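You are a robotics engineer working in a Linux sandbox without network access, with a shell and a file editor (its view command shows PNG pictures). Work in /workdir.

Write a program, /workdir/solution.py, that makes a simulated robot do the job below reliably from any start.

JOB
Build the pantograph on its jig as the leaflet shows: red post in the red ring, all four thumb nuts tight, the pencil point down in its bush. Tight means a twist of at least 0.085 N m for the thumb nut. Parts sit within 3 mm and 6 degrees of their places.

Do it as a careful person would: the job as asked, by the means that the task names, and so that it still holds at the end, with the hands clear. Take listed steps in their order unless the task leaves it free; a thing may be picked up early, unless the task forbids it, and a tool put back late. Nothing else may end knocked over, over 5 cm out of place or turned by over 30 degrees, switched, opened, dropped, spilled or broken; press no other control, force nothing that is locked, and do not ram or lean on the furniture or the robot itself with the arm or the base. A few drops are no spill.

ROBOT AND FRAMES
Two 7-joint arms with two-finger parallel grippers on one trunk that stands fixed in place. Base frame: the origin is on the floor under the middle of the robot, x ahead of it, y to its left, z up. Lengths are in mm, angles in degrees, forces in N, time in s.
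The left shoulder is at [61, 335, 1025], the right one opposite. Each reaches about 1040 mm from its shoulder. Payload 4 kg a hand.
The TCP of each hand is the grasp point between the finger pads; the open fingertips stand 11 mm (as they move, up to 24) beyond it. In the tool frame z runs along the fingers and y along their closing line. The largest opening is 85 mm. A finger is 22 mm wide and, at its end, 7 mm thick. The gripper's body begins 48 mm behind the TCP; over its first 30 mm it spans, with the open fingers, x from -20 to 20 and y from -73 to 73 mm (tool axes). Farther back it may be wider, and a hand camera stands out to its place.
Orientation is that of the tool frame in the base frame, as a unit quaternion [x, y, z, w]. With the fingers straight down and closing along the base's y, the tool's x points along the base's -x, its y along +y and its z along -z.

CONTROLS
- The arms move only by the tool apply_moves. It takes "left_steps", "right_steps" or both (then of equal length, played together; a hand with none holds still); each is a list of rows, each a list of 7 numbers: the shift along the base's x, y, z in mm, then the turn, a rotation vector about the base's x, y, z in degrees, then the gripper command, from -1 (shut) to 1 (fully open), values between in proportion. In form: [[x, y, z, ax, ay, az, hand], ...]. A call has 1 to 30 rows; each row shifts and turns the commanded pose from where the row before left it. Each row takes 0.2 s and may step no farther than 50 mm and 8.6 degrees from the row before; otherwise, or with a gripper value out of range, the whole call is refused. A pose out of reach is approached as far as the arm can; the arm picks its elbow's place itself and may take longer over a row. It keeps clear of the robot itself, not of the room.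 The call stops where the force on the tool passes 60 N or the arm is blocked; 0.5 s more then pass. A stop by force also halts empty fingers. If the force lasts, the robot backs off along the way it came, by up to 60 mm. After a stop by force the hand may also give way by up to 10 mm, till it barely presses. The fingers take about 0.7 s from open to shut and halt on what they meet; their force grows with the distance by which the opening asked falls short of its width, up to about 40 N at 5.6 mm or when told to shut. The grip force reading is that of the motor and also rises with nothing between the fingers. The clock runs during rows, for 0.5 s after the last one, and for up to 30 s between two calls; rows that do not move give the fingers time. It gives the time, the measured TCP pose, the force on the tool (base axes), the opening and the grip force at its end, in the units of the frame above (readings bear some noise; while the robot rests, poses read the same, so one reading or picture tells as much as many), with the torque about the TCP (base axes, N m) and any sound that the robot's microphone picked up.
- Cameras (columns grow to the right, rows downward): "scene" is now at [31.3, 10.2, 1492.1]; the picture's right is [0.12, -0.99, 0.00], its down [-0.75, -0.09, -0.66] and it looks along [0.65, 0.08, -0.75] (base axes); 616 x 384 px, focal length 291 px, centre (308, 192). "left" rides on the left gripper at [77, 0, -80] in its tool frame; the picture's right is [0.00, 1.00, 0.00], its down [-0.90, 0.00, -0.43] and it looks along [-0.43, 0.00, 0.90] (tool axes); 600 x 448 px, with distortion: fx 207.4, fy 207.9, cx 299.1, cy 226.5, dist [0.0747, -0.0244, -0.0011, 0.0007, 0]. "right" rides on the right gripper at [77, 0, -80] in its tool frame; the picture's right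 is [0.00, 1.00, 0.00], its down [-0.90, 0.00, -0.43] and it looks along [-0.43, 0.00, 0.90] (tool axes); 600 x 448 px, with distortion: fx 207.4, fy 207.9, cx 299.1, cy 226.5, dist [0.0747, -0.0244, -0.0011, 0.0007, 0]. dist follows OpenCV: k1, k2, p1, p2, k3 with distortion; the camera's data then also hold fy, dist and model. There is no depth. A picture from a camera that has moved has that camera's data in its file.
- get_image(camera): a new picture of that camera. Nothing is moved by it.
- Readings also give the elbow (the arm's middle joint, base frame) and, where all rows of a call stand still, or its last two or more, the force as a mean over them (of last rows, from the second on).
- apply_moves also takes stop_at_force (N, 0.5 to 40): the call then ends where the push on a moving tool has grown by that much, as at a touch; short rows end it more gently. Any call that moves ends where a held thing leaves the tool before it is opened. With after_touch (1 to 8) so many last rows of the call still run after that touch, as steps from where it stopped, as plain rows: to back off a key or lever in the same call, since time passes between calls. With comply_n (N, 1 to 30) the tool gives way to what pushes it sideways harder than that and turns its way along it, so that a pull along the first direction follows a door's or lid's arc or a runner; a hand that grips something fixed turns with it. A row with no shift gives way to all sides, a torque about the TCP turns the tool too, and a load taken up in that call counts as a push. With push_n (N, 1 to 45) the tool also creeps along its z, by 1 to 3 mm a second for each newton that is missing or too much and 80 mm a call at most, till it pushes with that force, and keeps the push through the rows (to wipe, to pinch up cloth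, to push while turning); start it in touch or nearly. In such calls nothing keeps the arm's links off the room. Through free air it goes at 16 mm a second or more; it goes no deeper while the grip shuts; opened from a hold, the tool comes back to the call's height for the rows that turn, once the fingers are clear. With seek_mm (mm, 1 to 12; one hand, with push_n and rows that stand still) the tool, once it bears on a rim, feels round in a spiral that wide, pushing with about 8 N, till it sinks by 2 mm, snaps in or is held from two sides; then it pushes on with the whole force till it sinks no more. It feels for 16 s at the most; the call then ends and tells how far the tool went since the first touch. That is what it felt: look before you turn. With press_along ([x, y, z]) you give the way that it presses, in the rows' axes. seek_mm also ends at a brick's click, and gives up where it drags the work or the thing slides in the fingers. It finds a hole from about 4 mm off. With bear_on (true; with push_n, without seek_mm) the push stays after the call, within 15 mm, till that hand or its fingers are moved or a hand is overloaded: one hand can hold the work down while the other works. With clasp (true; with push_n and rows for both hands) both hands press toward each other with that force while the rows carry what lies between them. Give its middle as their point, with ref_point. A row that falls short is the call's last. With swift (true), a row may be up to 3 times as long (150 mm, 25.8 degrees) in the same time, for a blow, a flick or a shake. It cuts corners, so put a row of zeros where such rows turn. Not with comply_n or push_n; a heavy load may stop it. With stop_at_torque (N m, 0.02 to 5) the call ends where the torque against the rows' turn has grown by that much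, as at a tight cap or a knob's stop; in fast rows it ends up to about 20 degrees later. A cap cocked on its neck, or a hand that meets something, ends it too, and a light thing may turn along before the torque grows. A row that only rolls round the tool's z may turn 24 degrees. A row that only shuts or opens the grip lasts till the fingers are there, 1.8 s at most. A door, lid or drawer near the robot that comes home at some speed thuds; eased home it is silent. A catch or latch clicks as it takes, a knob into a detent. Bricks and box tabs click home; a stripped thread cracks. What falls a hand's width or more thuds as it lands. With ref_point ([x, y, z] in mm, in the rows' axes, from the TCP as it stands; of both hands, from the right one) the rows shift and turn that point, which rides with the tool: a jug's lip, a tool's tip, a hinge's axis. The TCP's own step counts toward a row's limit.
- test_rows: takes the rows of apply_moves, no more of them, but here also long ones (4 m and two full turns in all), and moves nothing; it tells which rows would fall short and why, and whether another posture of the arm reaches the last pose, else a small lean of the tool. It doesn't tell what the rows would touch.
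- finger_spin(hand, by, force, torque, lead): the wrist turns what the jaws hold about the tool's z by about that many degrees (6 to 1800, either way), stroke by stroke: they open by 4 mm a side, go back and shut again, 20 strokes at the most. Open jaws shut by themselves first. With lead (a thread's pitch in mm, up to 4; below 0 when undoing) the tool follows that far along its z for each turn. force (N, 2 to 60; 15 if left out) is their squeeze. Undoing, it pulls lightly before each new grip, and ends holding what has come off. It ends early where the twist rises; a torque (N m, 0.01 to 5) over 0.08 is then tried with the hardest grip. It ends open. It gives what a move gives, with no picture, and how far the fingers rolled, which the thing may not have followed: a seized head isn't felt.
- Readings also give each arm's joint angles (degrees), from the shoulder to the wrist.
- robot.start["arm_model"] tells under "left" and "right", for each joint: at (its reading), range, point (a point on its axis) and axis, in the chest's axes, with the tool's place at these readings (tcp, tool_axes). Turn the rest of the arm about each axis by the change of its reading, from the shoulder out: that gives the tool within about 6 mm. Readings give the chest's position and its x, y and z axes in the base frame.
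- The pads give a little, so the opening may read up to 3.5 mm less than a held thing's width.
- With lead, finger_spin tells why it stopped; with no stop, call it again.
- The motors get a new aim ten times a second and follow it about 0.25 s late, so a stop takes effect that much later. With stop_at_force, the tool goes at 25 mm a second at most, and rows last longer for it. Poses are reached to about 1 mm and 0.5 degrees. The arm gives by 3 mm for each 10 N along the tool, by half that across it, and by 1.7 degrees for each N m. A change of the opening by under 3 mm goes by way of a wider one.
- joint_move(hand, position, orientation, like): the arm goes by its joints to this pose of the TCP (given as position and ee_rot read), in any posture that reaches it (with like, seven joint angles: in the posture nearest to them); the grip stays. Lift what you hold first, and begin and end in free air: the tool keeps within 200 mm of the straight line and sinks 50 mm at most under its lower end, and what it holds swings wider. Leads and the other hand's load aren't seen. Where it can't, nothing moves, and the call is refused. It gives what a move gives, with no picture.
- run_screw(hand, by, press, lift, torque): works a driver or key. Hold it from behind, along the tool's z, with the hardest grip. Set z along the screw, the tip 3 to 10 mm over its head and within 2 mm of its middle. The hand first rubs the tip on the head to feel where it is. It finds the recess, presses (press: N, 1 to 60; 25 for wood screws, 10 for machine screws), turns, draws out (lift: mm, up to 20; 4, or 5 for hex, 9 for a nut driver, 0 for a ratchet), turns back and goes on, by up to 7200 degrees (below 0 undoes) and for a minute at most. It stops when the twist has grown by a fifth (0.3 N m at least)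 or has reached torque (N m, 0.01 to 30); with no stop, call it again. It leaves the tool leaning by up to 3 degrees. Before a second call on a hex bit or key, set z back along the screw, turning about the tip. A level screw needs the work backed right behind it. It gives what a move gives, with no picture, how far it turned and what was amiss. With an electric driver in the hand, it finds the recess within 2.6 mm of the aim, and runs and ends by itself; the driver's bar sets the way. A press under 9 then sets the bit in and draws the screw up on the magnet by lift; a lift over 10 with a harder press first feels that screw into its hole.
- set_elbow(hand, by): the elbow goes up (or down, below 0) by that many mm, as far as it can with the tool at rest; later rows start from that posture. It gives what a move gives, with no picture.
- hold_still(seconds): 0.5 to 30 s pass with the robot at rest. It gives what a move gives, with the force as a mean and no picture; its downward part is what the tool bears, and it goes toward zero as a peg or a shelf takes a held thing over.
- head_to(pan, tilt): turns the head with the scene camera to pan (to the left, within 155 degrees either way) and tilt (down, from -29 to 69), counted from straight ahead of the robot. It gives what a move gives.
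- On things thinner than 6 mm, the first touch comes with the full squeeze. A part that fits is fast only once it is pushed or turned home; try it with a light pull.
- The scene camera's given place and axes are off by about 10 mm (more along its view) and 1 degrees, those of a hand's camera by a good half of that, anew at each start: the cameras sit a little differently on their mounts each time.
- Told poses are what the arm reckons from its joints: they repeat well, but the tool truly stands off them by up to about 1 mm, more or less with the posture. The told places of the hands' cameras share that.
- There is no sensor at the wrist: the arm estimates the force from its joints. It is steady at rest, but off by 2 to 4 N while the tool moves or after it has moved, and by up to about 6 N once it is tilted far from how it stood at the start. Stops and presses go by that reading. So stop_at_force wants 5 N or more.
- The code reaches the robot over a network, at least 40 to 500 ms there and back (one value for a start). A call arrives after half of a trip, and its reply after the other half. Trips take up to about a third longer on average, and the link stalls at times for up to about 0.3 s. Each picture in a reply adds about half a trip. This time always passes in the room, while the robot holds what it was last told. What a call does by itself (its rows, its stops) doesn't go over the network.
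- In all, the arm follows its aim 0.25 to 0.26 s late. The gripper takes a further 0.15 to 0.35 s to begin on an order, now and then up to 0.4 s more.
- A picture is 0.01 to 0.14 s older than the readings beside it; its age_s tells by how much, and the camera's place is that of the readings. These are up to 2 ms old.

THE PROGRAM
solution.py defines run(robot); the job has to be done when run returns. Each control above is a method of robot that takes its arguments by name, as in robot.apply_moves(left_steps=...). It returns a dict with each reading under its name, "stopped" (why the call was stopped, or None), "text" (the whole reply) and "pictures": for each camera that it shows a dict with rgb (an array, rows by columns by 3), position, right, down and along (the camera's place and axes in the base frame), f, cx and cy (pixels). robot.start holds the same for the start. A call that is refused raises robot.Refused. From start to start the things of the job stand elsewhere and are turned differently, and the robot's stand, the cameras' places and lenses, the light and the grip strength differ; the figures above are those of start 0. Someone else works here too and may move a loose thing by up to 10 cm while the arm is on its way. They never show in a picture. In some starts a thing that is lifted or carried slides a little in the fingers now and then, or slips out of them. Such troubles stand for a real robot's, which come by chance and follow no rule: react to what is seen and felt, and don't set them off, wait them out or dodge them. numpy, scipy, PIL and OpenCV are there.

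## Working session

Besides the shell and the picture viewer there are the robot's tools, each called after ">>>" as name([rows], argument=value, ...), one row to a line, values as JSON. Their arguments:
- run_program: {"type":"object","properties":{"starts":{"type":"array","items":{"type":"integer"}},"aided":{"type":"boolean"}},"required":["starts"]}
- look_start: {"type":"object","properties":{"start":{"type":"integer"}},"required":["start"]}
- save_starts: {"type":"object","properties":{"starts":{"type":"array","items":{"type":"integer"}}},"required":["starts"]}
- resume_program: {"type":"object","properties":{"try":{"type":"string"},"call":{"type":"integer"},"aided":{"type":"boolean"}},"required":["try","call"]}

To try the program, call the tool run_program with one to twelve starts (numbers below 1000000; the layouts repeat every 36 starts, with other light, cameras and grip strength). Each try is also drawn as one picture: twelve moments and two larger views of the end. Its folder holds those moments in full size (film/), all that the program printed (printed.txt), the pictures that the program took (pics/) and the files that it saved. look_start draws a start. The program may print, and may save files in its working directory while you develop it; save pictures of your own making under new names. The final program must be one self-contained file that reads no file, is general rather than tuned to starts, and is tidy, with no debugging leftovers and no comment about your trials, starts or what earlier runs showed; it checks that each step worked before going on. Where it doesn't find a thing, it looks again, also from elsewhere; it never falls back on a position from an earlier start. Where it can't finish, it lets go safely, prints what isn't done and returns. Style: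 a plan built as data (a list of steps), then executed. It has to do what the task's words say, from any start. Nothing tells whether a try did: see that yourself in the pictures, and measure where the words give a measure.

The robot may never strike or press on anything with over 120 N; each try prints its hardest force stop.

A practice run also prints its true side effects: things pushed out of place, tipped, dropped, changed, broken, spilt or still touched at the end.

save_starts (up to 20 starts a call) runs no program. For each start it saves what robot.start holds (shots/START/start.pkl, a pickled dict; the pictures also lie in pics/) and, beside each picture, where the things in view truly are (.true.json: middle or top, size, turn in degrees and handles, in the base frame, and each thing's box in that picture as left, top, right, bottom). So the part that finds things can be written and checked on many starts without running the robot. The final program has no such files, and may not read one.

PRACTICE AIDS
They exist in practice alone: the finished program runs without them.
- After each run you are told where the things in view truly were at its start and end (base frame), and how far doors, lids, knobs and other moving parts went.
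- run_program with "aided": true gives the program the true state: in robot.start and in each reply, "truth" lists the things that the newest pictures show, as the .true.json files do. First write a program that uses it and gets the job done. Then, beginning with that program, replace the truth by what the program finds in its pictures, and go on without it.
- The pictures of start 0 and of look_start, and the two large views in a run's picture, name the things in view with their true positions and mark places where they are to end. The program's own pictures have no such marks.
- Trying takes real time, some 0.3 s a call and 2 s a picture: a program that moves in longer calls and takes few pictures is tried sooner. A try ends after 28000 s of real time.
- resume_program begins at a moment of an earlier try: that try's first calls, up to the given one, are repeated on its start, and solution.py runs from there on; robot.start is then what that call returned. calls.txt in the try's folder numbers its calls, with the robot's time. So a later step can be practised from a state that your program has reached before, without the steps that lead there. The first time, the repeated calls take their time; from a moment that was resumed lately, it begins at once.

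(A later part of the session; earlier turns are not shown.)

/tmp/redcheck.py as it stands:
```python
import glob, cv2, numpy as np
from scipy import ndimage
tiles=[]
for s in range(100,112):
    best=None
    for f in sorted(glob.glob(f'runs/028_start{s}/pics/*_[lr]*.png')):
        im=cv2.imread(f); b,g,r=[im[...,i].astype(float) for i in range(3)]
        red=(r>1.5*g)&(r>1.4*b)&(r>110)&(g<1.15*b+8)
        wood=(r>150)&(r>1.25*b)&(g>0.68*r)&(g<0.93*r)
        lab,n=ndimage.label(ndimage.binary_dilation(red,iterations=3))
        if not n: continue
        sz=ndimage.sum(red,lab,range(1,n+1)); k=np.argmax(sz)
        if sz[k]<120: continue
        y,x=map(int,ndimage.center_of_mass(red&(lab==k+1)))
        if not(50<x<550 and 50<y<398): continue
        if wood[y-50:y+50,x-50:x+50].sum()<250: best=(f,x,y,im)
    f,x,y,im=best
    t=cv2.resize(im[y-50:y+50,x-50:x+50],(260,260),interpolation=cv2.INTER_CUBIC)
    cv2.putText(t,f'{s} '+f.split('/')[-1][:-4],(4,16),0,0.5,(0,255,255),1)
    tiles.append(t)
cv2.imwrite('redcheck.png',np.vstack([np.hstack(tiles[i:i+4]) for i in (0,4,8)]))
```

View /workdir/redcheck.png

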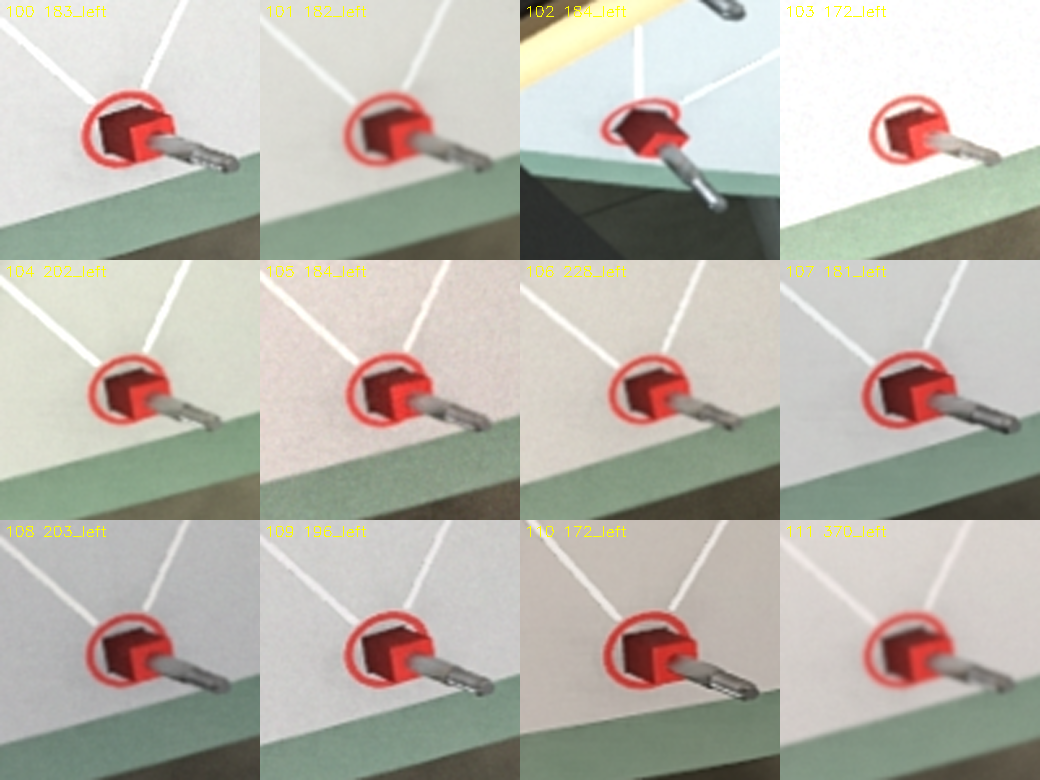

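```bash
cd /workdir; ls runs/028_start111/pics | grep png | head -75 | tr '\n' ' '; echo; awk 'NR>=60 && NR<=215 {printf "%s:%s:%s ", $1, $2, substr($4,1,5)}' runs/028_start111/calls.txt
```

```text
000_left.png 000_right.png 000_scene.png 004_left.png 006_left.png 009_left.png 011_left.png 015_left.png 017_left.png 021_left.png 030_right.png 034_right.png 038_right.png 042_right.png 044_right.png 048_right.png 055_right.png 057_right.png 059_right.png 062_right.png 064_right.png 066_right.png 070_left.png 073_left.png 075_left.png 077_left.png 081_right.png 083_right.png 086_right.png 091_right.png 095_right.png 097_right.png 102_right.png 118_left.png 121_left.png 127_left.png 130_left.png 132_left.png 134_left.png 137_left.png 139_left.png 142_right.png 144_right.png 147_right.png 149_right.png 151_right.png 153_right.png 157_left.png 166_left.png 168_left.png 170_left.png 172_left.png 174_left.png 176_left.png 180_right.png 182_right.png 184_right.png 186_right.png 188_right.png 190_right.png 194_left.png 202_left.png 204_left.png 207_left.png 209_left.png 211_left.png 213_left.png 216_right.png 218_right.png 220_right.png 223_right.png 225_right.png 227_right.png 230_right.png 232_right.png 
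60:111.2:get_i 61:113.3:apply 62:113.5:get_i 63:146.5:apply 64:150.7:apply 65:150.9:get_i 66:154.2:apply 67:154.4:get_i 68:157.5:apply 69:157.7:get_i 70:168.4:set_e 71:169.7:set_e 72:173.9:apply 73:174.1:get_i 74:175.8:set_e 75:178.8:apply 76:179.0:get_i 77:182.2:apply 78:182.4:get_i 79:197.0:set_e 80:198.4:set_e 81:203.6:apply 82:203.8:get_i 83:204.8:apply 84:206.4:apply 85:208.3:apply 86:209.8:apply 87:211.6:set_e 88:216.0:apply 89:217.1:apply 90:218.7:apply 91:220.1:apply 92:222.2:apply 93:227.2:apply 94:231.7:apply 95:231.8:get_i 96:235.5:set_e 97:238.5:apply 98:238.7:get_i 99:239.7:apply 100:241.4:apply 101:243.3:set_e 102:245.7:apply 103:245.9:get_i 104:247.6:set_e 105:250.3:apply 106:250.5:get_i 107:253.6:apply 108:253.8:get_i 109:256.1:apply 110:256.3:get_i 111:258.6:apply 112:259.0:get_i 113:261.0:apply 114:261.3:get_i 115:264.3:apply 116:268.6:apply 117:268.8:get_i 118:270.9:apply 119:271.1:get_i 120:273.4:apply 121:273.6:get_i 122:276.0:apply 123:276.2:get_i 124:278.5:apply 125:278.7:get_i 126:280.8:apply 127:281.0:get_i 128:315.0:apply 129:319.2:apply 130:319.4:get_i 131:320.6:apply 132:322.1:apply 133:324.1:apply 134:325.4:apply 135:326.9:apply 136:328.6:apply 137:332.0:apply 138:332.2:get_i 139:335.1:apply 140:335.3:get_i 141:338.8:apply 142:339.0:get_i 143:341.3:apply 144:341.5:get_i 145:343.8:apply 146:344.0:get_i 147:346.1:apply 148:346.3:get_i 149:349.8:apply 150:354.1:apply 151:354.3:get_i 152:356.4:apply 153:356.6:get_i 154:358.9:apply 155:359.1:get_i 156:361.4:apply 157:361.6:get_i 158:363.9:apply 159:364.1:get_i 160:366.1:apply 161:366.3:get_i 162:400.3:apply 163:404.6:apply 164:404.8:get_i 165:406.0:apply 166:407.5:apply 167:409.4:apply 168:411.0:apply 169:412.5:apply 170:414.2:apply 171:417.6:apply 172:417.8:get_i 173:420.7:apply 174:420.9:get_i 175:424.4:apply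 176:424.6:get_i 177:426.9:apply 178:427.1:get_i 179:429.4:apply 180:429.6:get_i 181:431.7:apply 182:431.9:get_i 183:435.2:apply 184:439.8:apply 185:440.0:get_i 186:442.1:apply 187:442.3:get_i 188:444.6:apply 189:444.8:get_i 190:447.1:apply 191:447.3:get_i 192:449.6:apply 193:449.8:get_i 194:451.9:apply 195:452.1:get_i 196:485.9:apply 197:486.1:get_i 198:489.3:apply 199:489.5:get_i 200:492.7:apply 201:492.9:get_i 202:507.2:set_e 203:508.6:set_e 204:513.0:apply 205:516.9:apply 206:517.1:get_i 207:518.7:apply 208:520.0:apply 209:522.0:apply 210:523.3:apply 211:528.0:apply 212:529.1:apply 213:531.7:apply 214:533.0:apply 215:535.1:apply 
```

```bash
cd /workdir; cat src/g_plan.py
```

```text
# ---------------------------------------------------------------- planning how to grip and carry

# A pinch is a place for the pads, which close along y as turned by `rotation`: its middle and width, the x and z
# ranges of the face that the pads meet, a cost, and whether the grip is sure enough to set the part in.
Pinch = namedtuple("Pinch", "spot width face cost sure rotation", defaults=(0, True, np.eye(3)))
# A kind's leeway is how far above its goal the hand may come to rest although the part has gone in; its askew
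# pinches serve to get it out of a tight spot; its hangs are poses, from its seat, in which it may catch in its hole.
Kind = namedtuple("Kind", "name pinches symmetries rests leeway askew hangs", defaults=(3, [], []))
Grips = namedtuple("Grips", "holds widths costs sure")
# A move is final if it ends at the part's place, and vague if the thing may come to lie otherwise than at its end.
Move = namedtuple("Move", "cost thing arm hold width end final vague", defaults=[False])

STEEPEST_LEAN = 58
PLAYS = {12: 0, 6: 1}  # by how much the fingers open beyond a part's width, and the cost of that
REGRIP_COST, FUTILE = 3, 100
SPARE_SPOTS = [(12, -50), (12, 50), (85, 0), (150, -85), (150, 85), (85, -100), (85, 110), (60, 165)]


def spins(count):
    return frame(rotation=turn(Z * np.arange(count)[:, None] * 360 / count))


def bar_kind(name, spots, symmetrical=True):
    pinches = [Pinch((x, 0, 3), 20, ((-8, 8), (-3, 3)), abs(x - spots[0]) / 25, True, turn(Z * yaw))
               for x in spots for yaw in ([0] if symmetrical else [0, 180])]
    symmetries = np.vstack([spins(2), spins(2) @ overturned(LONG_BAR)]) if symmetrical else spins(1)
    return Kind(name, pinches, symmetries, attitudes(0, 360, 15))


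def corner_pinch(height, size, skew, tilt=0):
    """A pinch of a block on the part's axis that is not square to its faces."""
    rotation = turn(X * skew) @ turn(Z * tilt)
    return Pinch((0, 0, height), round(abs(rotation[:, 1]) @ size), ((-size[0] / 2, size[0] / 2), (0, 0)),
                 abs(skew) / 40 + abs(tilt) / 8, False, rotation)


def pencil_pinch(height):
    return Pinch((0, 0, height), 7.8, ((0, 0), (-8, 8)))


def hangs(mouth, ways):
    """Poses of a part that leans to any side in the mouth of its hole; each way is a lean and a lift."""
    return [spun(frame(Z * lift), Z * mouth, turn(Z * toward) @ X * lean)
            for lean, lift in ways for toward in range(0, 360, 45)]


POST_PINCHES = [Pinch((0, 0, 14), 14, ((-7, 7), (-9, 9))),
                Pinch((0, 0, 30), 7, ((0, 0), (-6, 5)), 0.5, False),
                Pinch((0, 0, 30), 7, ((0, 0), (-6, 5)), 1, False, turn(Z * 45))]
POST_ASKEW = [*(corner_pinch(14, (14, 14, 18), skew, tilt) for skew in range(-48, 49, 12) for tilt in (0, -12, 12)),
              *(Pinch((0, 0, 22.75), 45, ((0, 0), (0, 0)), 1, False, turn(X * skew)) for skew in (75, 90, 105)),
              *(Pinch((0, 0, 40), 5.5, ((0, 0), (-5, 5)), 1, False, turn(Z * roll)) for roll in (0, 22, 45, 68))]
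NUT_ASKEW = [corner_pinch(6, (0, 21, 12), skew) for skew in np.arange(-82.5, 91, 7.5) if skew]
POST_HANGS = hangs(15, [(18, 2), (37, 5), (50, 9)])
LYING = attitudes(90)
KINDS = {
    RED_POST: Kind("red post", POST_PINCHES, spins(4), LYING, 1.2, POST_ASKEW, POST_HANGS),
    BLACK_POST: Kind("black post", POST_PINCHES, spins(4), LYING + attitudes(0, 90), 1.2, POST_ASKEW, POST_HANGS),
    SHORT_BAR: bar_kind("short bar", (0, -20, 20)),
    LONG_BAR: bar_kind("plain long bar", (0, -20, 20, -45, 45)),
    BUSH_BAR: bar_kind("long bar with the bush", (35, 20, 50, 0, 70), symmetrical=False),
    NUT: Kind("thumb nut", [Pinch((0, 0, 8), 21, ((0, 0), (-4, 4)))], spins(24), LYING + [np.eye(3)], 1.2,
              NUT_ASKEW, [shifted(overturned(NUT), -Z * 5.5)]),
    PENCIL: Kind("pencil", [pencil_pinch(70)], spins(24), LYING, 3, [pencil_pinch(45), pencil_pinch(25)],
                 hangs(34, [(12, 15), (22, 22)])),
}


@lru_cache(maxsize=None)
def grips(shape, askew=False):
    """Poses of the hand in a part's frame at which the pads bite well and nothing else of the hand meets the part."""
    found = []
    for pinch in KINDS[shape].pinches + KINDS[shape].askew * askew:
        face = np.array([(x, 0, z) for x in np.linspace(*pinch.face[0], 9) for z in np.linspace(*pinch.face[1], 13)])
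        fingers, body = hand_points(round(pinch.width + 3))[0], Shape(*hand_shape(round(pinch.width)).solids[4:])
        for rotation in turn(Y * np.arange(0, 360, 7.5)[:, None]):
            across, _, along = (face @ rotation).T
            front = np.average(across, weights=np.exp((along.min() - along) / 3))
            for aside, depth in product((0, -5, 5), (2.5, 3.5, 5, 6.5, 8, 10, 13)):
                bite = np.minimum(along.min() + depth - along, 11 - abs(across - front - aside)).max()
                hold = frame(pinch.spot, pinch.rotation @ rotation) \
                    @ frame([front + aside, 0, along.min() + depth - tip_reach(pinch.width)])
                if bite > 2.4 and shape.distance(carry(hold, fingers)).min() > 1 \
                        and body.distance(carry(inverse(hold), shape.cloud)).min() > 1:
                    found.append((hold, pinch.width, pinch.cost + (max(8 - bite, 0) / 3.5) ** 2, pinch.sure))
    return Grips(*map(np.array, zip(*found)))


def ease(arm, poses):
    """A cost for the arm's posture at each pose and a little above it; infinite beyond its reach."""
    strain = np.maximum(arm.strain(poses), arm.strain(shifted(poses, Z * 45)))
    lean, roll = angle_between(poses[..., :3, 2], -Z), arm.posture(poses)[2]
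    cost = 1.5 * strain ** 2 + (lean / 45) ** 2 + abs(roll) / 400
    return np.where((strain < 1) & (lean < STEEPEST_LEAN), cost, np.inf)


def opening(terrain, tools, width):
    """For each pose of the hand round a part: the cost of its best opening, and that opening."""
    costs = np.array([cost + terrain.crowding(tools, round(width + play)) for play, cost in PLAYS.items()])
    return costs.min(0), np.round(width + np.array(list(PLAYS)))[costs.argmin(0)]


def station_costs(arms, terrain, shape, table, poses, wanted=True, extra=0):
    """For each arm and wanted grip: the least cost of holding a part at one of some poses or their twins, and that
    pose."""
    twins = KINDS[shape].symmetries
    costs = np.full((len(arms), len(poses), len(twins), len(table.holds)), np.inf)
    poses = poses[:, None] @ twins
    which, twin, grip = np.nonzero((poses[..., 2, :3] @ table.holds[:, :3, 2].T < -0.5) & wanted)
    tools = poses[which, twin] @ table.holds[grip]
    cost = np.array([ease(arm, tools) for arm in arms])
    for width in set(table.widths):
        chosen = np.isfinite(cost.min(0)) & (table.widths[grip] == width)
        cost[:, chosen] += opening(terrain, tools[chosen], width)[0]
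    costs[:, which, twin, grip] = cost
    costs = (costs + np.reshape(extra, (-1, 1, 1))).reshape(len(arms), -1, len(table.holds))
    return costs.min(1), poses.reshape(-1, 4, 4)[costs.argmin(1)]


def spare_poses(shape, terrain, rotations):
    """Poses with some orientations at which a part can be put down for a while, clear of other things."""
    poses = []
    for spot, rotation in product(SPARE_SPOTS, rotations):
        floor = -terrain.headroom(level([spot], 0), 0)[0]
        pose = frame([*(spot - (rotation @ shape.heart)[:2]), floor - (shape.corners @ rotation[2]).min()], rotation)
        if min(abs(floor), abs(floor - TABLE)) < 0.5 < 1 + terrain.headroom(carry(pose, shape.cloud), 8)[0]:
            poses.append(pose)
    return np.reshape(poses, (-1, 4, 4))


def plan_move(arms, thing, terrain, goals, extra, regrips, fall):
    """The cheapest first move on a thing's way to one of its goals, which cost `extra`.

    It may be put down on the way so many times, to be gripped anew or by the other hand; `fall` is how far over
    the ground it is then let go, to leave room for the fingertips.
    """
    table = grips(thing.shape)
    costs_at = partial(station_costs, arms, terrain, thing.shape, table)
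    (onward, ends), (picks, starts) = costs_at(goals, table.sure, extra), costs_at(thing.pose[None])
    via, wanted = np.full(onward.shape, -1), (regrips > 1) | np.isfinite(np.minimum(picks, onward).min(0))
    spares = spare_poses(thing.shape, terrain, KINDS[thing.shape].rests if regrips and picks.min() < np.inf else [])
    spares = shifted(spares, Z * fall)
    stops = [costs_at(pose[None], wanted)[0] for pose in spares]
    for _ in range(regrips):
        remaining = [REGRIP_COST + (table.costs + stop + onward).min() for stop in stops]
        for number, (stop, rest) in enumerate(zip(stops, remaining)):
            via[stop + rest < onward], onward = number, np.minimum(onward, stop + rest)
    totals = table.costs + picks + onward
    best = np.unravel_index(np.argmin(totals), totals.shape)
    if via[best] >= 0:
        _, ends = costs_at(spares[via[best]][None], wanted)
    twin = inverse(thing.pose) @ starts[best]
    return Move(totals[best] + fall, thing, arms[best[0]], twin @ table.holds[best[1]], table.widths[best[1]],
                ends[best] @ inverse(twin), via[best] < 0, fall > 0)


def plan_rescue(arms, thing, terrain):
    """A move that takes a thing out of a tight spot with any grip, however askew, and lays it in the open."""
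    table = grips(thing.shape, True)
    picks, starts = station_costs(arms, terrain, thing.shape, table, thing.pose[None])
    totals = table.costs + picks
    best = np.unravel_index(np.argmin(totals), totals.shape)
    hold = inverse(thing.pose) @ starts[best] @ table.holds[best[1]]
    return to_spare(Move(totals[best], thing, arms[best[0]], hold, table.widths[best[1]], thing.pose, False), terrain)


def to_spare(move, terrain):
    """The same grip, ending at the handiest spare pose: at rest, else tilted as it lay, else where it came from."""
    shape, pose = move.thing.shape, move.thing.pose
    at_rest = (spare_poses(shape, terrain, KINDS[shape].rests)[:, None] @ KINDS[shape].symmetries).reshape(-1, 4, 4)
    ends = np.vstack([at_rest, spare_poses(shape, terrain, attitudes(0) @ pose[:3, :3]), pose[None]])
    costs = ease(move.arm, ends @ move.hold) + opening(terrain, ends @ move.hold, move.width)[0]
    costs[len(at_rest):] += REGRIP_COST
    costs[-1] = FUTILE
    return move._replace(cost=move.cost + costs.min(), end=ends[np.argmin(costs)], final=False, vague=True)


def best_move(arms, terrains, part):
    """The best next move for any of the things that can become a part; each comes with the terrain round it."""
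    lifts = np.array((0, 2.5, 5) if part.shape.tone == "post" else (0,))
    goals, moves = shifted(part.pose, Z * lifts[:, None]), []
    for regrips, fall, good_enough in ((0, 0, 5), (1, 0, 10), (2, 0, 15), (1, 3, FUTILE)):
        moves += [plan_move(arms, thing, terrain, goals, lifts / 4, regrips, fall)
                  for thing, terrain in terrains.items()]
        if min(move.cost for move in moves) < good_enough:
            break
    else:
        moves = [plan_rescue(arms, thing, terrain) for thing, terrain in terrains.items()]
    return min(moves, key=lambda move: move.cost)


def plan_shove(arms, thing, terrain):
    """The shortest way to shove a thing into the open with the shut fingers, from behind it or else from on top:
    an arm, its pose and its shift."""
    kind, cloud = KINDS[thing.shape], thing.cloud
    spots = carry(thing.pose, [thing.shape.heart, *(pinch.spot for pinch in kind.pinches + kind.askew)])
    spots = level(spots[:, :2], cloud[:, 2].min() + 3)
    shifts = level(circle(72), 0)[:, None, None] * np.arange(5, 220, 5)[:, None, None]
    passable = (terrain.headroom(spots[:1] + shifts, 0)[0] < 6) & (terrain.headroom(cloud + shifts, 0)[0] > -2.5)
    roomy = terrain.headroom((spots + shifts)[..., None, :], 22)[0].max(-1) > 0
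    shifts = sorted(shifts[np.minimum.accumulate(passable, axis=1) & roomy, 0], key=np.linalg.norm)
    asides = np.array([0, 3, -3, 6, -6, 8, -8, 9.5, -9.5])[:, None, None]
    for behind, shift in product((True, False), shifts[:60]):
        course = frame(spots[0], turn(Z * heading(shift)))
        along, across, up = carry(inverse(course), cloud).T
        tip = X * (along[abs(across) < 11].min() - 19) if behind else Z * up.max()
        tools = course @ frame(tip + Z * tip_reach(0), DOWN) @ spins(4) @ frame(X * asides)
        ways = shifted(tools, np.linspace(0, 1, 8)[:, None, None, None] * (shift + 8 * unit(shift)))
        crowding = terrain.crowding(ways.reshape(-1, 4, 4), 0).reshape(ways.shape[:3]) + abs(asides[..., 0])
        costs = np.array([(ease(arm, ways) + crowding).max(0).ravel() for arm in arms])
        arm, tool = np.unravel_index(np.argmin(costs), costs.shape)
        if costs[arm, tool] < FUTILE:
            return arms[arm], tools.reshape(-1, 4, 4)[tool], shift + 8 * unit(shift)
    raise NoRoom(f"there is no room to grip the {kind.name}")


Stroke = namedtuple("Stroke", "cost arm arc angle")
NUT_WIDTH, NUT_OPEN, NUT_LIGHT = 21, 28, 19


def plan_stroke(arms, terrain, nut):
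    """The quickest way to turn a nut clockwise: an arm, the poses of its arc and the angle that they span."""
    strokes, axis = [], nut.pose[:3, 3]
    for arm in arms:
        for lean in (0, *range(8, 33, 4), *range(-8, -33, -4)):
            rotation = DOWN @ turn(Y * lean)
            pad_spot = [np.clip(-0.3 * lean, -7, 7), 0, tip_reach(NUT_WIDTH)]
            pose = frame(axis + Z * (3 + abs(lean) / 20) - rotation @ pad_spot, rotation)
            ring = spun(pose, axis, -Z * np.arange(0, 360, 4)[:, None])
            costs = ease(arm, ring) + terrain.crowding(ring, NUT_OPEN)
            step = 8 if lean else 23
            for rows in range(4, 13):
                arcs = costs[(np.arange(90)[:, None] + np.arange(rows * step // 4 + 2)) % 90].max(1)
                arc = spun(ring[np.argmin(arcs)], axis, -Z * step * np.arange(rows + 1)[:, None])
                strokes.append(Stroke(arcs.min() + 25 * (rows + 5) / (rows * step), arm, arc, rows * step))
    return min(strokes, key=lambda stroke: stroke.cost)
```

```bash
cd /workdir; python3 - <<'EOF'
import cv2, numpy as np
names=['102_right','118_left','121_left','157_left','194_left','230_right']
t=[]
for n in names:
    im=cv2.imread(f'runs/028_start111/pics/{n}.png'); im=cv2.resize(im,(500,373)); cv2.putText(im,n,(4,18),0,0.6,(0,255,255),2); t.append(im)
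cv2.imwrite('m111.png',np.vstack([np.hstack(t[:3]),np.hstack(t[3:])]))
EOF
```

```text
(no output)
```

View /workdir/m111.png

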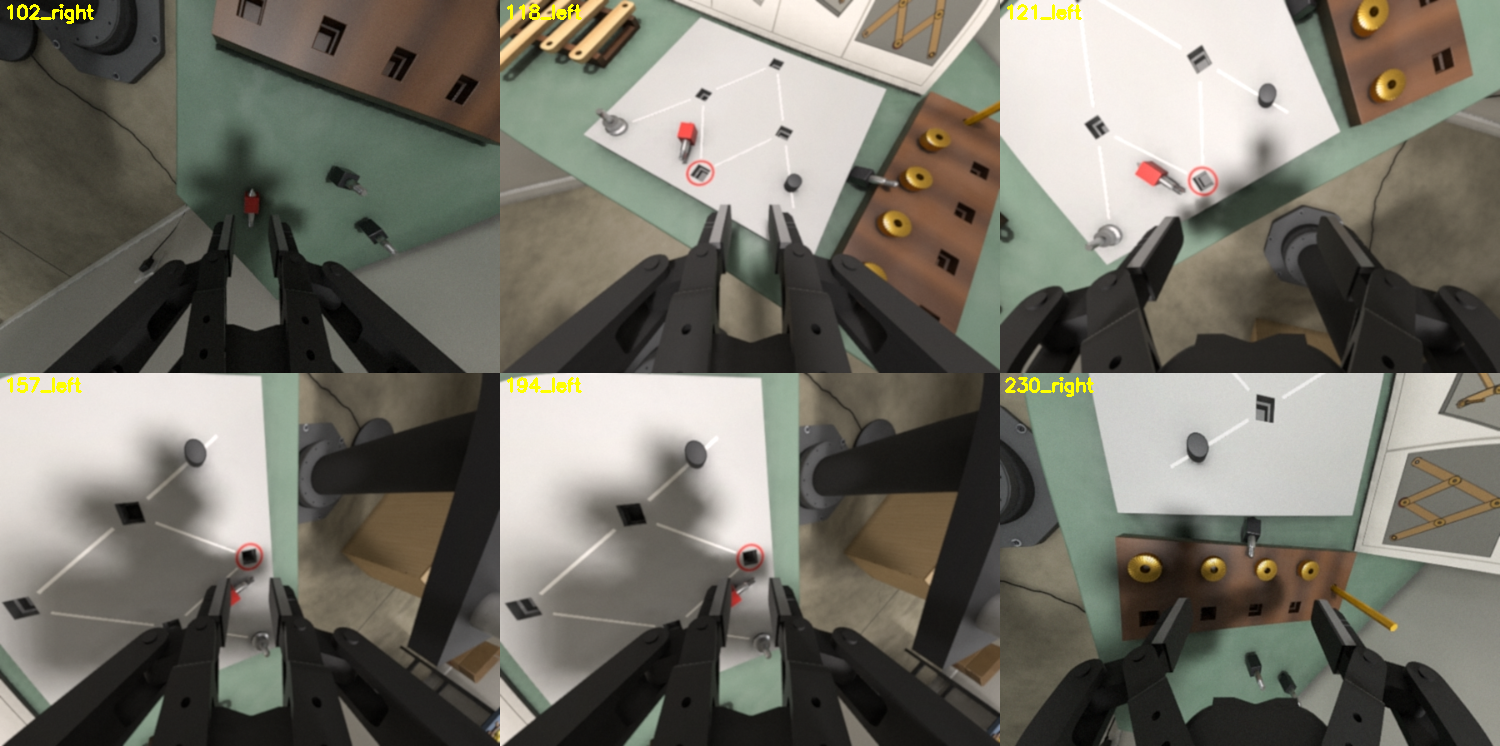

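>>> run_program(starts=[112,113,114,115,116,117,118,119,120,121,122,123])

```text
start 112: the program ran to its end; ended at 1465 s after 547 calls; force stops 0; side effects: none; picture: runs/029_start112/film.png
truly, at the start (base frame, mm): black post middle [555.0, -279.0, 758.0], turned -3.0 degrees; black post middle [666.0, -252.0, 758.0], turned -7.0 degrees; black post middle [704.0, -226.0, 758.0], turned 40.0 degrees; red tracer post middle [758.0, -260.0, 742.0], turned -169.0 degrees; plain long bar middle [615.0, 362.0, 752.0], turned -167.0 degrees; short bar middle [625.0, 317.0, 752.0], turned -167.0 degrees; short bar middle [636.0, 272.0, 752.0], turned -167.0 degrees; long bar with bush middle [612.0, 409.0, 759.0], turned -167.0 degrees; short yellow pencil middle [723.0, -138.0, 782.0], turned -90.0 degrees; thumb nut middle [524.0, -111.0, 761.0], turned -90.0 degrees; thumb nut middle [574.0, -111.0, 761.0], turned -90.0 degrees; thumb nut middle [624.0, -111.0, 761.0], turned -90.0 degrees; thumb nut middle [674.0, -111.0, 761.0], turned -90.0 degrees; fittings board middle [624.0, -136.0, 748.0], turned -90.0 degrees; bar rest middle [620.0, 340.0, 742.0], turned -77.0 degrees
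truly, at the end (base frame, mm): black post middle [699.0, 71.0, 762.0], turned -3.0 degrees; black post middle [614.0, 18.0, 762.0], turned -93.0 degrees; plain long bar middle [614.0, 124.0, 766.0], turned 148.0 degrees; short bar middle [571.0, 45.0, 766.0], turned 148.0 degrees; short bar middle [571.0, 98.0, 772.0], turned -148.0 degrees; long bar with bush middle [614.0, 19.0, 779.0], turned -148.0 degrees; short yellow pencil middle [528.0, -34.0, 795.0], turned -78.0 degrees; thumb nut middle [529.0, 71.0, 782.0], turned -78.0 degrees; thumb nut middle [614.0, 124.0, 782.0], turned -74.0 degrees; thumb nut middle [614.0, 18.0, 782.0], turned -77.0 degrees; thumb nut middle [699.0, 71.0, 782.0], turned -80.0 degrees; bar rest middle [620.0, 340.0, 742.0], turned -77.0 degrees; fittings board middle [624.0, -136.0, 748.0], turned -90.0 degrees
The pantograph is built.

start 113: the program ran to its end; ended at 1184 s after 476 calls; force stops 0; side effects: none; picture: runs/029_start113/film.png
truly, at the start (base frame, mm): black post middle [702.0, -175.0, 758.0], turned -58.0 degrees; black post middle [630.0, -121.0, 758.0], turned -120.0 degrees; black post middle [727.0, -140.0, 758.0], turned -103.0 degrees; red tracer post middle [644.0, -168.0, 742.0], turned 23.0 degrees; plain long bar middle [626.0, 443.0, 752.0], turned 160.0 degrees; short bar middle [610.0, 400.0, 752.0], turned 160.0 degrees; short bar middle [594.0, 357.0, 752.0], turned 160.0 degrees; long bar with bush middle [650.0, 483.0, 759.0], turned 160.0 degrees; short yellow pencil middle [722.0, -67.0, 782.0], turned -90.0 degrees; thumb nut middle [524.0, -40.0, 761.0], turned -90.0 degrees; thumb nut middle [574.0, -40.0, 761.0], turned -90.0 degrees; thumb nut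 middle [624.0, -40.0, 761.0], turned -90.0 degrees; thumb nut middle [674.0, -40.0, 761.0], turned -90.0 degrees; fittings board middle [624.0, -65.0, 748.0], turned -90.0 degrees; bar rest middle [618.0, 421.0, 742.0], turned -110.0 degrees; leaflet middle [848.0, 177.0, 868.0], turned -90.0 degrees
truly, at the end (base frame, mm): black post middle [614.0, 89.0, 762.0], turned 88.0 degrees; black post middle [699.0, 142.0, 762.0], turned 177.0 degrees; black post middle [614.0, 195.0, 762.0], turned -93.0 degrees; plain long bar middle [614.0, 195.0, 766.0], turned 148.0 degrees; short bar middle [571.0, 168.0, 772.0], turned -148.0 degrees; short bar middle [571.0, 115.0, 766.0], turned 148.0 degrees; long bar with bush middle [614.0, 90.0, 779.0], turned -148.0 degrees; short yellow pencil middle [529.0, 37.0, 795.0], turned -66.0 degrees; thumb nut middle [614.0, 89.0, 782.0], turned -90.0 degrees; thumb nut middle [614.0, 195.0, 782.0], turned -76.0 degrees; thumb nut middle [529.0, 142.0, 782.0], turned -73.0 degrees; thumb nut middle [699.0, 142.0, 782.0], turned -77.0 degrees; bar rest middle [618.0, 421.0, 742.0], turned -110.0 degrees
The pantograph is built.

start 114: the program ran to its end; ended at 1274 s after 470 calls; force stops 0; side effects: none; picture: runs/029_start114/film.png
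truly, at the start (base frame, mm): black post middle [743.0, -437.0, 758.0], turned -3.0 degrees; black post middle [685.0, -353.0, 742.0], turned -86.0 degrees; black post middle [621.0, 117.0, 758.0], turned -54.0 degrees; red tracer post middle [699.0, -363.0, 746.0], turned -38.0 degrees; plain long bar middle [672.0, 242.0, 752.0], turned -164.0 degrees; short bar middle [685.0, 198.0, 752.0], turned -164.0 degrees; short bar middle [698.0, 154.0, 752.0], turned -164.0 degrees; long bar with bush middle [667.0, 289.0, 759.0], turned -164.0 degrees; short yellow pencil middle [793.0, -279.0, 782.0], turned -90.0 degrees; thumb nut middle [594.0, -252.0, 761.0], turned -90.0 degrees; thumb nut middle [644.0, -252.0, 761.0], turned -90.0 degrees; thumb nut middle [694.0, -252.0, 761.0], turned -90.0 degrees; thumb nut middle [744.0, -252.0, 761.0], turned -90.0 degrees; fittings board middle [694.0, -277.0, 748.0], turned -90.0 degrees; bar rest middle [679.0, 220.0, 742.0], turned -74.0 degrees
truly, at the end (base frame, mm): black post middle [684.0, -17.0, 762.0], turned 177.0 degrees; black post middle [684.0, -123.0, 762.0], turned 177.0 degrees; black post middle [769.0, -70.0, 762.0], turned -93.0 degrees; red tracer post middle [600.0, -70.0, 762.0], turned -3.0 degrees; plain long bar middle [685.0, -18.0, 766.0], turned 148.0 degrees; short bar middle [642.0, -97.0, 766.0], turned 148.0 degrees; short bar middle [641.0, -44.0, 772.0], turned -148.0 degrees; long bar with bush middle [684.0, -124.0, 779.0], turned -148.0 degrees; thumb nut middle [600.0, -70.0, 782.0], turned -77.0 degrees; thumb nut middle [684.0, -123.0, 782.0], turned -82.0 degrees; thumb nut middle [684.0, -17.0, 782.0], turned -66.0 degrees; fittings board middle [694.0, -277.0, 748.0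], turned -90.0 degrees; bar rest middle [679.0, 220.0, 742.0], turned -74.0 degrees
The pantograph is built.

start 115: the program ran to its end; ended at 1213 s after 441 calls; force stops 0; side effects: none; picture: runs/029_start115/film.png
truly, at the start (base frame, mm): black post middle [557.0, 128.0, 758.0], turned -161.0 degrees; black post middle [756.0, -199.0, 758.0], turned -94.0 degrees; black post middle [657.0, -166.0, 758.0], turned 123.0 degrees; red tracer post middle [557.0, -146.0, 742.0], turned 124.0 degrees; plain long bar middle [698.0, 455.0, 752.0], turned -169.0 degrees; short bar middle [707.0, 409.0, 752.0], turned -169.0 degrees; short bar middle [717.0, 364.0, 752.0], turned -169.0 degrees; long bar with bush middle [697.0, 501.0, 759.0], turned -169.0 degrees; short yellow pencil middle [789.0, -84.0, 782.0], turned -96.0 degrees; thumb nut middle [594.0, -37.0, 761.0], turned -96.0 degrees; thumb nut middle [643.0, -42.0, 761.0], turned -96.0 degrees; thumb nut middle [693.0, -47.0, 761.0], turned -96.0 degrees; thumb nut middle [743.0, -52.0, 761.0], turned -96.0 degrees; fittings board middle [691.0, -72.0, 748.0], turned -96.0 degrees; bar rest middle [703.0, 432.0, 742.0], turned -79.0 degrees
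truly, at the end (base frame, mm): black post middle [769.0, 142.0, 762.0], turned 177.0 degrees; black post middle [684.0, 89.0, 762.0], turned -93.0 degrees; black post middle [684.0, 195.0, 762.0], turned 177.0 degrees; plain long bar middle [685.0, 195.0, 766.0], turned 148.0 degrees; short bar middle [642.0, 116.0, 766.0], turned 148.0 degrees; short bar middle [641.0, 168.0, 772.0], turned -148.0 degrees; long bar with bush middle [685.0, 89.0, 779.0], turned -148.0 degrees; short yellow pencil middle [600.0, 36.0, 795.0], turned -82.0 degrees; thumb nut middle [600.0, 142.0, 782.0], turned -93.0 degrees; thumb nut middle [684.0, 195.0, 782.0], turned -80.0 degrees; thumb nut middle [684.0, 89.0, 782.0], turned -88.0 degrees; thumb nut middle [769.0, 142.0, 782.0], turned -81.0 degrees; bar rest middle [703.0, 432.0, 742.0], turned -79.0 degrees
The pantograph is built.

start 116: the program ran to its end; ended at 1156 s after 468 calls; force stops 0; side effects: none; picture: runs/029_start116/film.png
truly, at the start (base frame, mm): black post middle [775.0, -196.0, 758.0], turned 65.0 degrees; black post middle [678.0, -41.0, 758.0], turned -111.0 degrees; black post middle [747.0, -177.0, 758.0], turned 132.0 degrees; red tracer post middle [612.0, -230.0, 742.0], turned 160.0 degrees; plain long bar middle [654.0, 408.0, 752.0], turned 160.0 degrees; short bar middle [638.0, 365.0, 752.0], turned 160.0 degrees; short bar middle [622.0, 322.0, 752.0], turned 160.0 degrees; long bar with bush middle [678.0, 449.0, 759.0], turned 160.0 degrees; short yellow pencil middle [758.0, -102.0, 782.0], turned -90.0 degrees; thumb nut middle [559.0, -75.0, 761.0], turned -90.0 degrees; thumb nut middle [609.0, -75.0, 761.0], turned -90.0 degrees; thumb nut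 middle [659.0, -75.0, 761.0], turned -90.0 degrees; thumb nut middle [709.0, -75.0, 761.0], turned -90.0 degrees; fittings board middle [659.0, -100.0, 748.0], turned -90.0 degrees; bar rest middle [646.0, 387.0, 742.0], turned -110.0 degrees; leaflet middle [884.0, 142.0, 868.0], turned -90.0 degrees
truly, at the end (base frame, mm): black post middle [649.0, 54.0, 762.0], turned 177.0 degrees; black post middle [734.0, 107.0, 762.0], turned 87.0 degrees; plain long bar middle [649.0, 160.0, 766.0], turned 148.0 degrees; short bar middle [606.0, 133.0, 772.0], turned -148.0 degrees; short bar middle [607.0, 80.0, 766.0], turned 148.0 degrees; long bar with bush middle [649.0, 54.0, 779.0], turned -148.0 degrees; short yellow pencil middle [565.0, 0.0, 795.0], turned -78.0 degrees; thumb nut middle [564.0, 107.0, 782.0], turned -75.0 degrees; thumb nut middle [649.0, 160.0, 782.0], turned -78.0 degrees; thumb nut middle [649.0, 54.0, 782.0], turned -79.0 degrees; thumb nut middle [734.0, 107.0, 782.0], turned -77.0 degrees; bar rest middle [646.0, 387.0, 742.0], turned -110.0 degrees
The pantograph is built.

start 117: the program ran to its end; ended at 1416 s after 532 calls; force stops 0; side effects: none; picture: runs/029_start117/film.png
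truly, at the start (base frame, mm): black post middle [568.0, -221.0, 758.0], turned 25.0 degrees; black post middle [697.0, -240.0, 758.0], turned -137.0 degrees; black post middle [654.0, -259.0, 758.0], turned -58.0 degrees; red tracer post middle [682.0, -70.0, 749.0], turned 64.0 degrees; plain long bar middle [685.0, 373.0, 752.0], turned 163.0 degrees; short bar middle [671.0, 329.0, 752.0], turned 163.0 degrees; short bar middle [658.0, 285.0, 752.0], turned 163.0 degrees; long bar with bush middle [706.0, 414.0, 759.0], turned 163.0 degrees; short yellow pencil middle [793.0, -138.0, 782.0], turned -90.0 degrees; thumb nut middle [594.0, -111.0, 761.0], turned -90.0 degrees; thumb nut middle [644.0, -111.0, 761.0], turned -90.0 degrees; thumb nut middle [694.0, -111.0, 761.0], turned -90.0 degrees; thumb nut middle [744.0, -111.0, 761.0], turned -90.0 degrees; bar rest middle [678.0, 351.0, 742.0], turned -107.0 degrees; fittings board middle [694.0, -136.0, 748.0], turned -90.0 degrees
truly, at the end (base frame, mm): black post middle [769.0, 71.0, 762.0], turned 87.0 degrees; black post middle [684.0, 18.0, 762.0], turned 177.0 degrees; plain long bar middle [684.0, 124.0, 766.0], turned 148.0 degrees; short bar middle [641.0, 98.0, 772.0], turned -148.0 degrees; short bar middle [642.0, 44.0, 766.0], turned 148.0 degrees; long bar with bush middle [684.0, 18.0, 779.0], turned -148.0 degrees; short yellow pencil middle [599.0, -35.0, 795.0], turned -67.0 degrees; thumb nut middle [600.0, 71.0, 782.0], turned -89.0 degrees; thumb nut middle [684.0, 124.0, 782.0], turned -79.0 degrees; thumb nut middle [769.0, 71.0, 782.0], turned -78.0 degrees; thumb nut middle [684.0, 18.0, 782.0], turned -78.0 degrees; bar rest middle [678.0, 351.0, 742.0], turned -107.0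 degrees
The pantograph is built.

start 118: the program ran to its end; ended at 1342 s after 532 calls; force stops 0; side effects: none; picture: runs/029_start118/film.png
truly, at the start (base frame, mm): black post middle [569.0, -275.0, 758.0], turned 171.0 degrees; black post middle [656.0, -361.0, 758.0], turned 88.0 degrees; black post middle [682.0, -322.0, 758.0], turned -158.0 degrees; red tracer post middle [484.0, 45.0, 742.0], turned -23.0 degrees; plain long bar middle [628.0, 317.0, 752.0], turned -174.0 degrees; short bar middle [633.0, 272.0, 752.0], turned -174.0 degrees; short bar middle [638.0, 226.0, 752.0], turned -174.0 degrees; long bar with bush middle [632.0, 364.0, 759.0], turned -174.0 degrees; short yellow pencil middle [723.0, -208.0, 782.0], turned -90.0 degrees; thumb nut middle [524.0, -181.0, 761.0], turned -90.0 degrees; thumb nut middle [574.0, -181.0, 761.0], turned -90.0 degrees; thumb nut middle [624.0, -181.0, 761.0], turned -90.0 degrees; thumb nut middle [674.0, -181.0, 761.0], turned -90.0 degrees; bar rest middle [631.0, 295.0, 742.0], turned -84.0 degrees; fittings board middle [624.0, -206.0, 748.0], turned -90.0 degrees; leaflet middle [848.0, 36.0, 868.0], turned -90.0 degrees
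truly, at the end (base frame, mm): black post middle [699.0, 1.0, 762.0], turned 87.0 degrees; black post middle [614.0, -52.0, 762.0], turned -3.0 degrees; plain long bar middle [614.0, 54.0, 766.0], turned 148.0 degrees; short bar middle [571.0, -26.0, 766.0], turned 147.0 degrees; short bar middle [571.0, 28.0, 772.0], turned -148.0 degrees; long bar with bush middle [614.0, -52.0, 779.0], turned -148.0 degrees; short yellow pencil middle [528.0, -106.0, 795.0], turned -75.0 degrees; thumb nut middle [699.0, 1.0, 782.0], turned -77.0 degrees; thumb nut middle [614.0, 54.0, 782.0], turned -78.0 degrees; thumb nut middle [529.0, 1.0, 782.0], turned -75.0 degrees; thumb nut middle [614.0, -52.0, 782.0], turned -79.0 degrees; bar rest middle [631.0, 295.0, 742.0], turned -84.0 degrees; fittings board middle [624.0, -206.0, 748.0], turned -90.0 degrees
The pantograph is built.

start 119: the program ran to its end; ended at 1259 s after 488 calls; force stops 0; side effects: none; picture: runs/029_start119/film.png
truly, at the start (base frame, mm): black post middle [600.0, -216.0, 758.0], turned 64.0 degrees; black post middle [679.0, -290.0, 758.0], turned -152.0 degrees; black post middle [571.0, -67.0, 758.0], turned 124.0 degrees; red tracer post middle [736.0, -236.0, 742.0], turned -164.0 degrees; plain long bar middle [685.0, 370.0, 752.0], turned 178.0 degrees; short bar middle [684.0, 324.0, 752.0], turned 178.0 degrees; short bar middle [682.0, 278.0, 752.0], turned 178.0 degrees; long bar with bush middle [695.0, 416.0, 759.0], turned 178.0 degrees; short yellow pencil middle [790.0, -144.0, 782.0], turned -91.0 degrees; thumb nut middle [591.0, -115.0, 761.0], turned -91.0 degrees; thumb nut middle [641.0, -115.0, 761.0], turned -91.0 degrees; thumb nut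 middle [691.0, -116.0, 761.0], turned -91.0 degrees; thumb nut middle [741.0, -117.0, 761.0], turned -91.0 degrees; fittings board middle [691.0, -141.0, 748.0], turned -91.0 degrees
truly, at the end (base frame, mm): black post middle [769.0, 71.0, 762.0], turned 87.0 degrees; black post middle [684.0, 18.0, 762.0], turned 177.0 degrees; plain long bar middle [684.0, 125.0, 766.0], turned 148.0 degrees; short bar middle [642.0, 45.0, 766.0], turned 148.0 degrees; short bar middle [642.0, 98.0, 772.0], turned -148.0 degrees; long bar with bush middle [684.0, 19.0, 779.0], turned -148.0 degrees; short yellow pencil middle [599.0, -34.0, 795.0], turned -72.0 degrees; thumb nut middle [684.0, 124.0, 782.0], turned -63.0 degrees; thumb nut middle [769.0, 71.0, 782.0], turned -77.0 degrees; thumb nut middle [600.0, 71.0, 782.0], turned -82.0 degrees; thumb nut middle [684.0, 18.0, 782.0], turned -79.0 degrees; bar rest middle [685.0, 347.0, 742.0], turned -92.0 degrees
The pantograph is built.

start 120: the program ran to its end; ended at 1403 s after 538 calls; force stops 0; side effects: none; picture: runs/029_start120/film.png
truly, at the start (base frame, mm): black post middle [586.0, -302.0, 758.0], turned -130.0 degrees; black post middle [527.0, -290.0, 758.0], turned -176.0 degrees; black post middle [493.0, -80.0, 758.0], turned -73.0 degrees; red tracer post middle [706.0, -267.0, 742.0], turned 74.0 degrees; plain long bar middle [623.0, 311.0, 752.0], turned -165.0 degrees; short bar middle [635.0, 266.0, 752.0], turned -165.0 degrees; short bar middle [647.0, 222.0, 752.0], turned -165.0 degrees; long bar with bush middle [619.0, 357.0, 759.0], turned -165.0 degrees; short yellow pencil middle [723.0, -208.0, 782.0], turned -90.0 degrees; thumb nut middle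 [524.0, -181.0, 761.0], turned -90.0 degrees; thumb nut middle [574.0, -181.0, 761.0], turned -90.0 degrees; thumb nut middle [624.0, -181.0, 761.0], turned -90.0 degrees; thumb nut middle [674.0, -181.0, 761.0], turned -90.0 degrees; fittings board middle [624.0, -206.0, 748.0], turned -90.0 degrees; bar rest middle [629.0, 288.0, 742.0], turned -75.0 degrees
truly, at the end (base frame, mm): black post middle [699.0, 1.0, 762.0], turned 177.0 degrees; black post middle [614.0, -52.0, 762.0], turned -93.0 degrees; plain long bar middle [614.0, 54.0, 766.0], turned 148.0 degrees; short bar middle [571.0, -26.0, 766.0], turned 147.0 degrees; short bar middle [571.0, 27.0, 772.0], turned -148.0 degrees; long bar with bush middle [614.0, -52.0, 779.0], turned -148.0 degrees; short yellow pencil middle [528.0, -105.0, 795.0], turned -70.0 degrees; thumb nut middle [699.0, 1.0, 782.0], turned -78.0 degrees; thumb nut middle [614.0, 54.0, 782.0], turned -78.0 degrees; thumb nut middle [529.0, 1.0, 782.0], turned -78.0 degrees; thumb nut middle [614.0, -52.0, 782.0], turned -76.0 degrees; bar rest middle [629.0, 288.0, 742.0], turned -75.0 degrees; fittings board middle [624.0, -207.0, 748.0], turned -90.0 degrees
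The pantograph is built.

start 121: the program ran to its end; ended at 1349 s after 481 calls; force stops 0; side effects: none; picture: runs/029_start121/film.png
truly, at the start (base frame, mm): black post middle [574.0, -235.0, 758.0], turned -59.0 degrees; black post middle [812.0, -248.0, 758.0], turned 116.0 degrees; black post middle [551.0, -11.0, 758.0], turned -131.0 degrees; red tracer post middle [551.0, -205.0, 742.0], turned 145.0 degrees; plain long bar middle [684.0, 339.0, 752.0], turned -180.0 degrees; short bar middle [684.0, 293.0, 752.0], turned -180.0 degrees; short bar middle [684.0, 247.0, 752.0], turned -180.0 degrees; long bar with bush middle [692.0, 385.0, 759.0], turned -180.0 degrees; short yellow pencil middle [786.0, -148.0, 782.0], turned -95.0 degrees; thumb nut middle [591.0, -103.0, 761.0], turned -95.0 degrees; thumb nut middle [641.0, -108.0, 761.0], turned -95.0 degrees; thumb nut middle [690.0, -112.0, 761.0], turned -95.0 degrees; thumb nut middle [740.0, -117.0, 761.0], turned -95.0 degrees; fittings board middle [688.0, -137.0, 748.0], turned -95.0 degrees
truly, at the end (base frame, mm): black post middle [684.0, 18.0, 762.0], turned -93.0 degrees; black post middle [769.0, 71.0, 762.0], turned -93.0 degrees; plain long bar middle [684.0, 124.0, 766.0], turned 148.0 degrees; short bar middle [642.0, 45.0, 766.0], turned 148.0 degrees; short bar middle [641.0, 98.0, 772.0], turned -148.0 degrees; long bar with bush middle [685.0, 19.0, 779.0], turned -148.0 degrees; short yellow pencil middle [600.0, -34.0, 795.0], turned -74.0 degrees; thumb nut middle [600.0, 71.0, 782.0], turned -98.0 degrees; thumb nut middle [684.0, 124.0, 782.0], turned -84.0 degrees; thumb nut middle [769.0, 71.0, 782.0], turned -82.0 degrees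; thumb nut middle [684.0, 18.0, 782.0], turned -84.0 degrees; bar rest middle [684.0, 316.0, 742.0], turned -90.0 degrees
The pantograph is built.

start 122: the program ran to its end; ended at 1343 s after 449 calls; force stops 0; side effects: none; picture: runs/029_start122/film.png
truly, at the start (base frame, mm): black post middle [565.0, -3.0, 758.0], turned -87.0 degrees; black post middle [649.0, -273.0, 758.0], turned -116.0 degrees; black post middle [559.0, -60.0, 758.0], turned -68.0 degrees; red tracer post middle [703.0, -213.0, 742.0], turned 50.0 degrees; plain long bar middle [679.0, 365.0, 752.0], turned -170.0 degrees; short bar middle [686.0, 319.0, 752.0], turned -170.0 degrees; short bar middle [694.0, 274.0, 752.0], turned -170.0 degrees; long bar with bush middle [679.0, 411.0, 759.0], turned -170.0 degrees; short yellow pencil middle [793.0, -138.0, 782.0], turned -90.0 degrees; thumb nut middle [594.0, -111.0, 761.0], turned -90.0 degrees; thumb nut middle [644.0, -111.0, 761.0], turned -90.0 degrees; thumb nut middle [694.0, -111.0, 761.0], turned -90.0 degrees; thumb nut middle [744.0, -111.0, 761.0], turned -90.0 degrees; bar rest middle [683.0, 342.0, 742.0], turned -80.0 degrees; fittings board middle [694.0, -136.0, 748.0], turned -90.0 degrees
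truly, at the end (base frame, mm): black post middle [769.0, 71.0, 762.0], turned -93.0 degrees; black post middle [684.0, 18.0, 762.0], turned -93.0 degrees; plain long bar middle [684.0, 124.0, 766.0], turned 148.0 degrees; short bar middle [642.0, 44.0, 766.0], turned 148.0 degrees; short bar middle [642.0, 97.0, 772.0], turned -148.0 degrees; long bar with bush middle [684.0, 19.0, 779.0], turned -148.0 degrees; short yellow pencil middle [599.0, -35.0, 795.0], turned -71.0 degrees; thumb nut middle [600.0, 71.0, 782.0], turned -92.0 degrees; thumb nut middle [684.0, 124.0, 782.0], turned -74.0 degrees; thumb nut middle [769.0, 71.0, 782.0], turned -77.0 degrees; thumb nut middle [684.0, 18.0, 782.0], turned -79.0 degrees; bar rest middle [683.0, 342.0, 742.0], turned -80.0 degrees
The pantograph is built.

start 123: the program ran to its end; ended at 1235 s after 509 calls; force stops 0; side effects: none; picture: runs/029_start123/film.png
truly, at the start (base frame, mm): black post middle [616.0, -215.0, 742.0], turned 33.0 degrees; black post middle [722.0, -254.0, 758.0], turned 107.0 degrees; black post middle [532.0, -26.0, 758.0], turned -136.0 degrees; red tracer post middle [569.0, -228.0, 742.0], turned -2.0 degrees; plain long bar middle [649.0, 375.0, 752.0], turned -180.0 degrees; short bar middle [649.0, 329.0, 752.0], turned -180.0 degrees; short bar middle [649.0, 283.0, 752.0], turned -180.0 degrees; long bar with bush middle [613.0, 493.0, 745.0], turned 45.0 degrees; short yellow pencil middle [758.0, -102.0, 782.0], turned -90.0 degrees; thumb nut middle [559.0, -75.0, 761.0], turned -90.0 degrees; thumb nut middle [609.0, -75.0, 761.0], turned -90.0 degrees; thumb nut middle [659.0, -75.0, 761.0], turned -90.0 degrees; thumb nut middle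 [709.0, -75.0, 761.0], turned -90.0 degrees; fittings board middle [659.0, -100.0, 748.0], turned -90.0 degrees; bar rest middle [649.0, 352.0, 742.0], turned -90.0 degrees
truly, at the end (base frame, mm): black post middle [649.0, 54.0, 762.0], turned 87.0 degrees; black post middle [734.0, 107.0, 762.0], turned 177.0 degrees; plain long bar middle [649.0, 160.0, 766.0], turned 148.0 degrees; short bar middle [606.0, 80.0, 766.0], turned 148.0 degrees; short bar middle [606.0, 133.0, 772.0], turned -148.0 degrees; long bar with bush middle [649.0, 54.0, 779.0], turned -148.0 degrees; short yellow pencil middle [563.0, 0.0, 795.0], turned -83.0 degrees; thumb nut middle [649.0, 160.0, 782.0], turned -64.0 degrees; thumb nut middle [564.0, 107.0, 782.0], turned -76.0 degrees; thumb nut middle [734.0, 107.0, 782.0], turned -78.0 degrees; thumb nut middle [649.0, 54.0, 782.0], turned -81.0 degrees; bar rest middle [649.0, 352.0, 742.0], turned -90.0 degrees
The pantograph is built.
```

```bash
cd /workdir; cat > /tmp/endm.py <<'EOF'
import glob, sys, cv2, numpy as np
run=sys.argv[1]; tiles=[]
for d in sorted(glob.glob(f'runs/{run}_start*')):
    f=sorted(glob.glob(d+'/pics/*_[lr]*.png'))[-1]
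    t=cv2.resize(cv2.imread(f),(400,299)); cv2.putText(t,d.split('start')[-1],(4,18),0,0.6,(0,0,255),2); tiles.append(t)
while len(tiles)%4: tiles.append(tiles[0]*0)
cv2.imwrite('m.png',np.vstack([np.hstack(tiles[i:i+4]) for i in range(0,len(tiles),4)]))
EOF
python3 /tmp/endm.py 029; sed -e 's/range(100,112)/range(112,124)/; s/028_/029_/' /tmp/redcheck.py > /tmp/r2.py; python3 /tmp/r2.py
```

```text
(no output)
```

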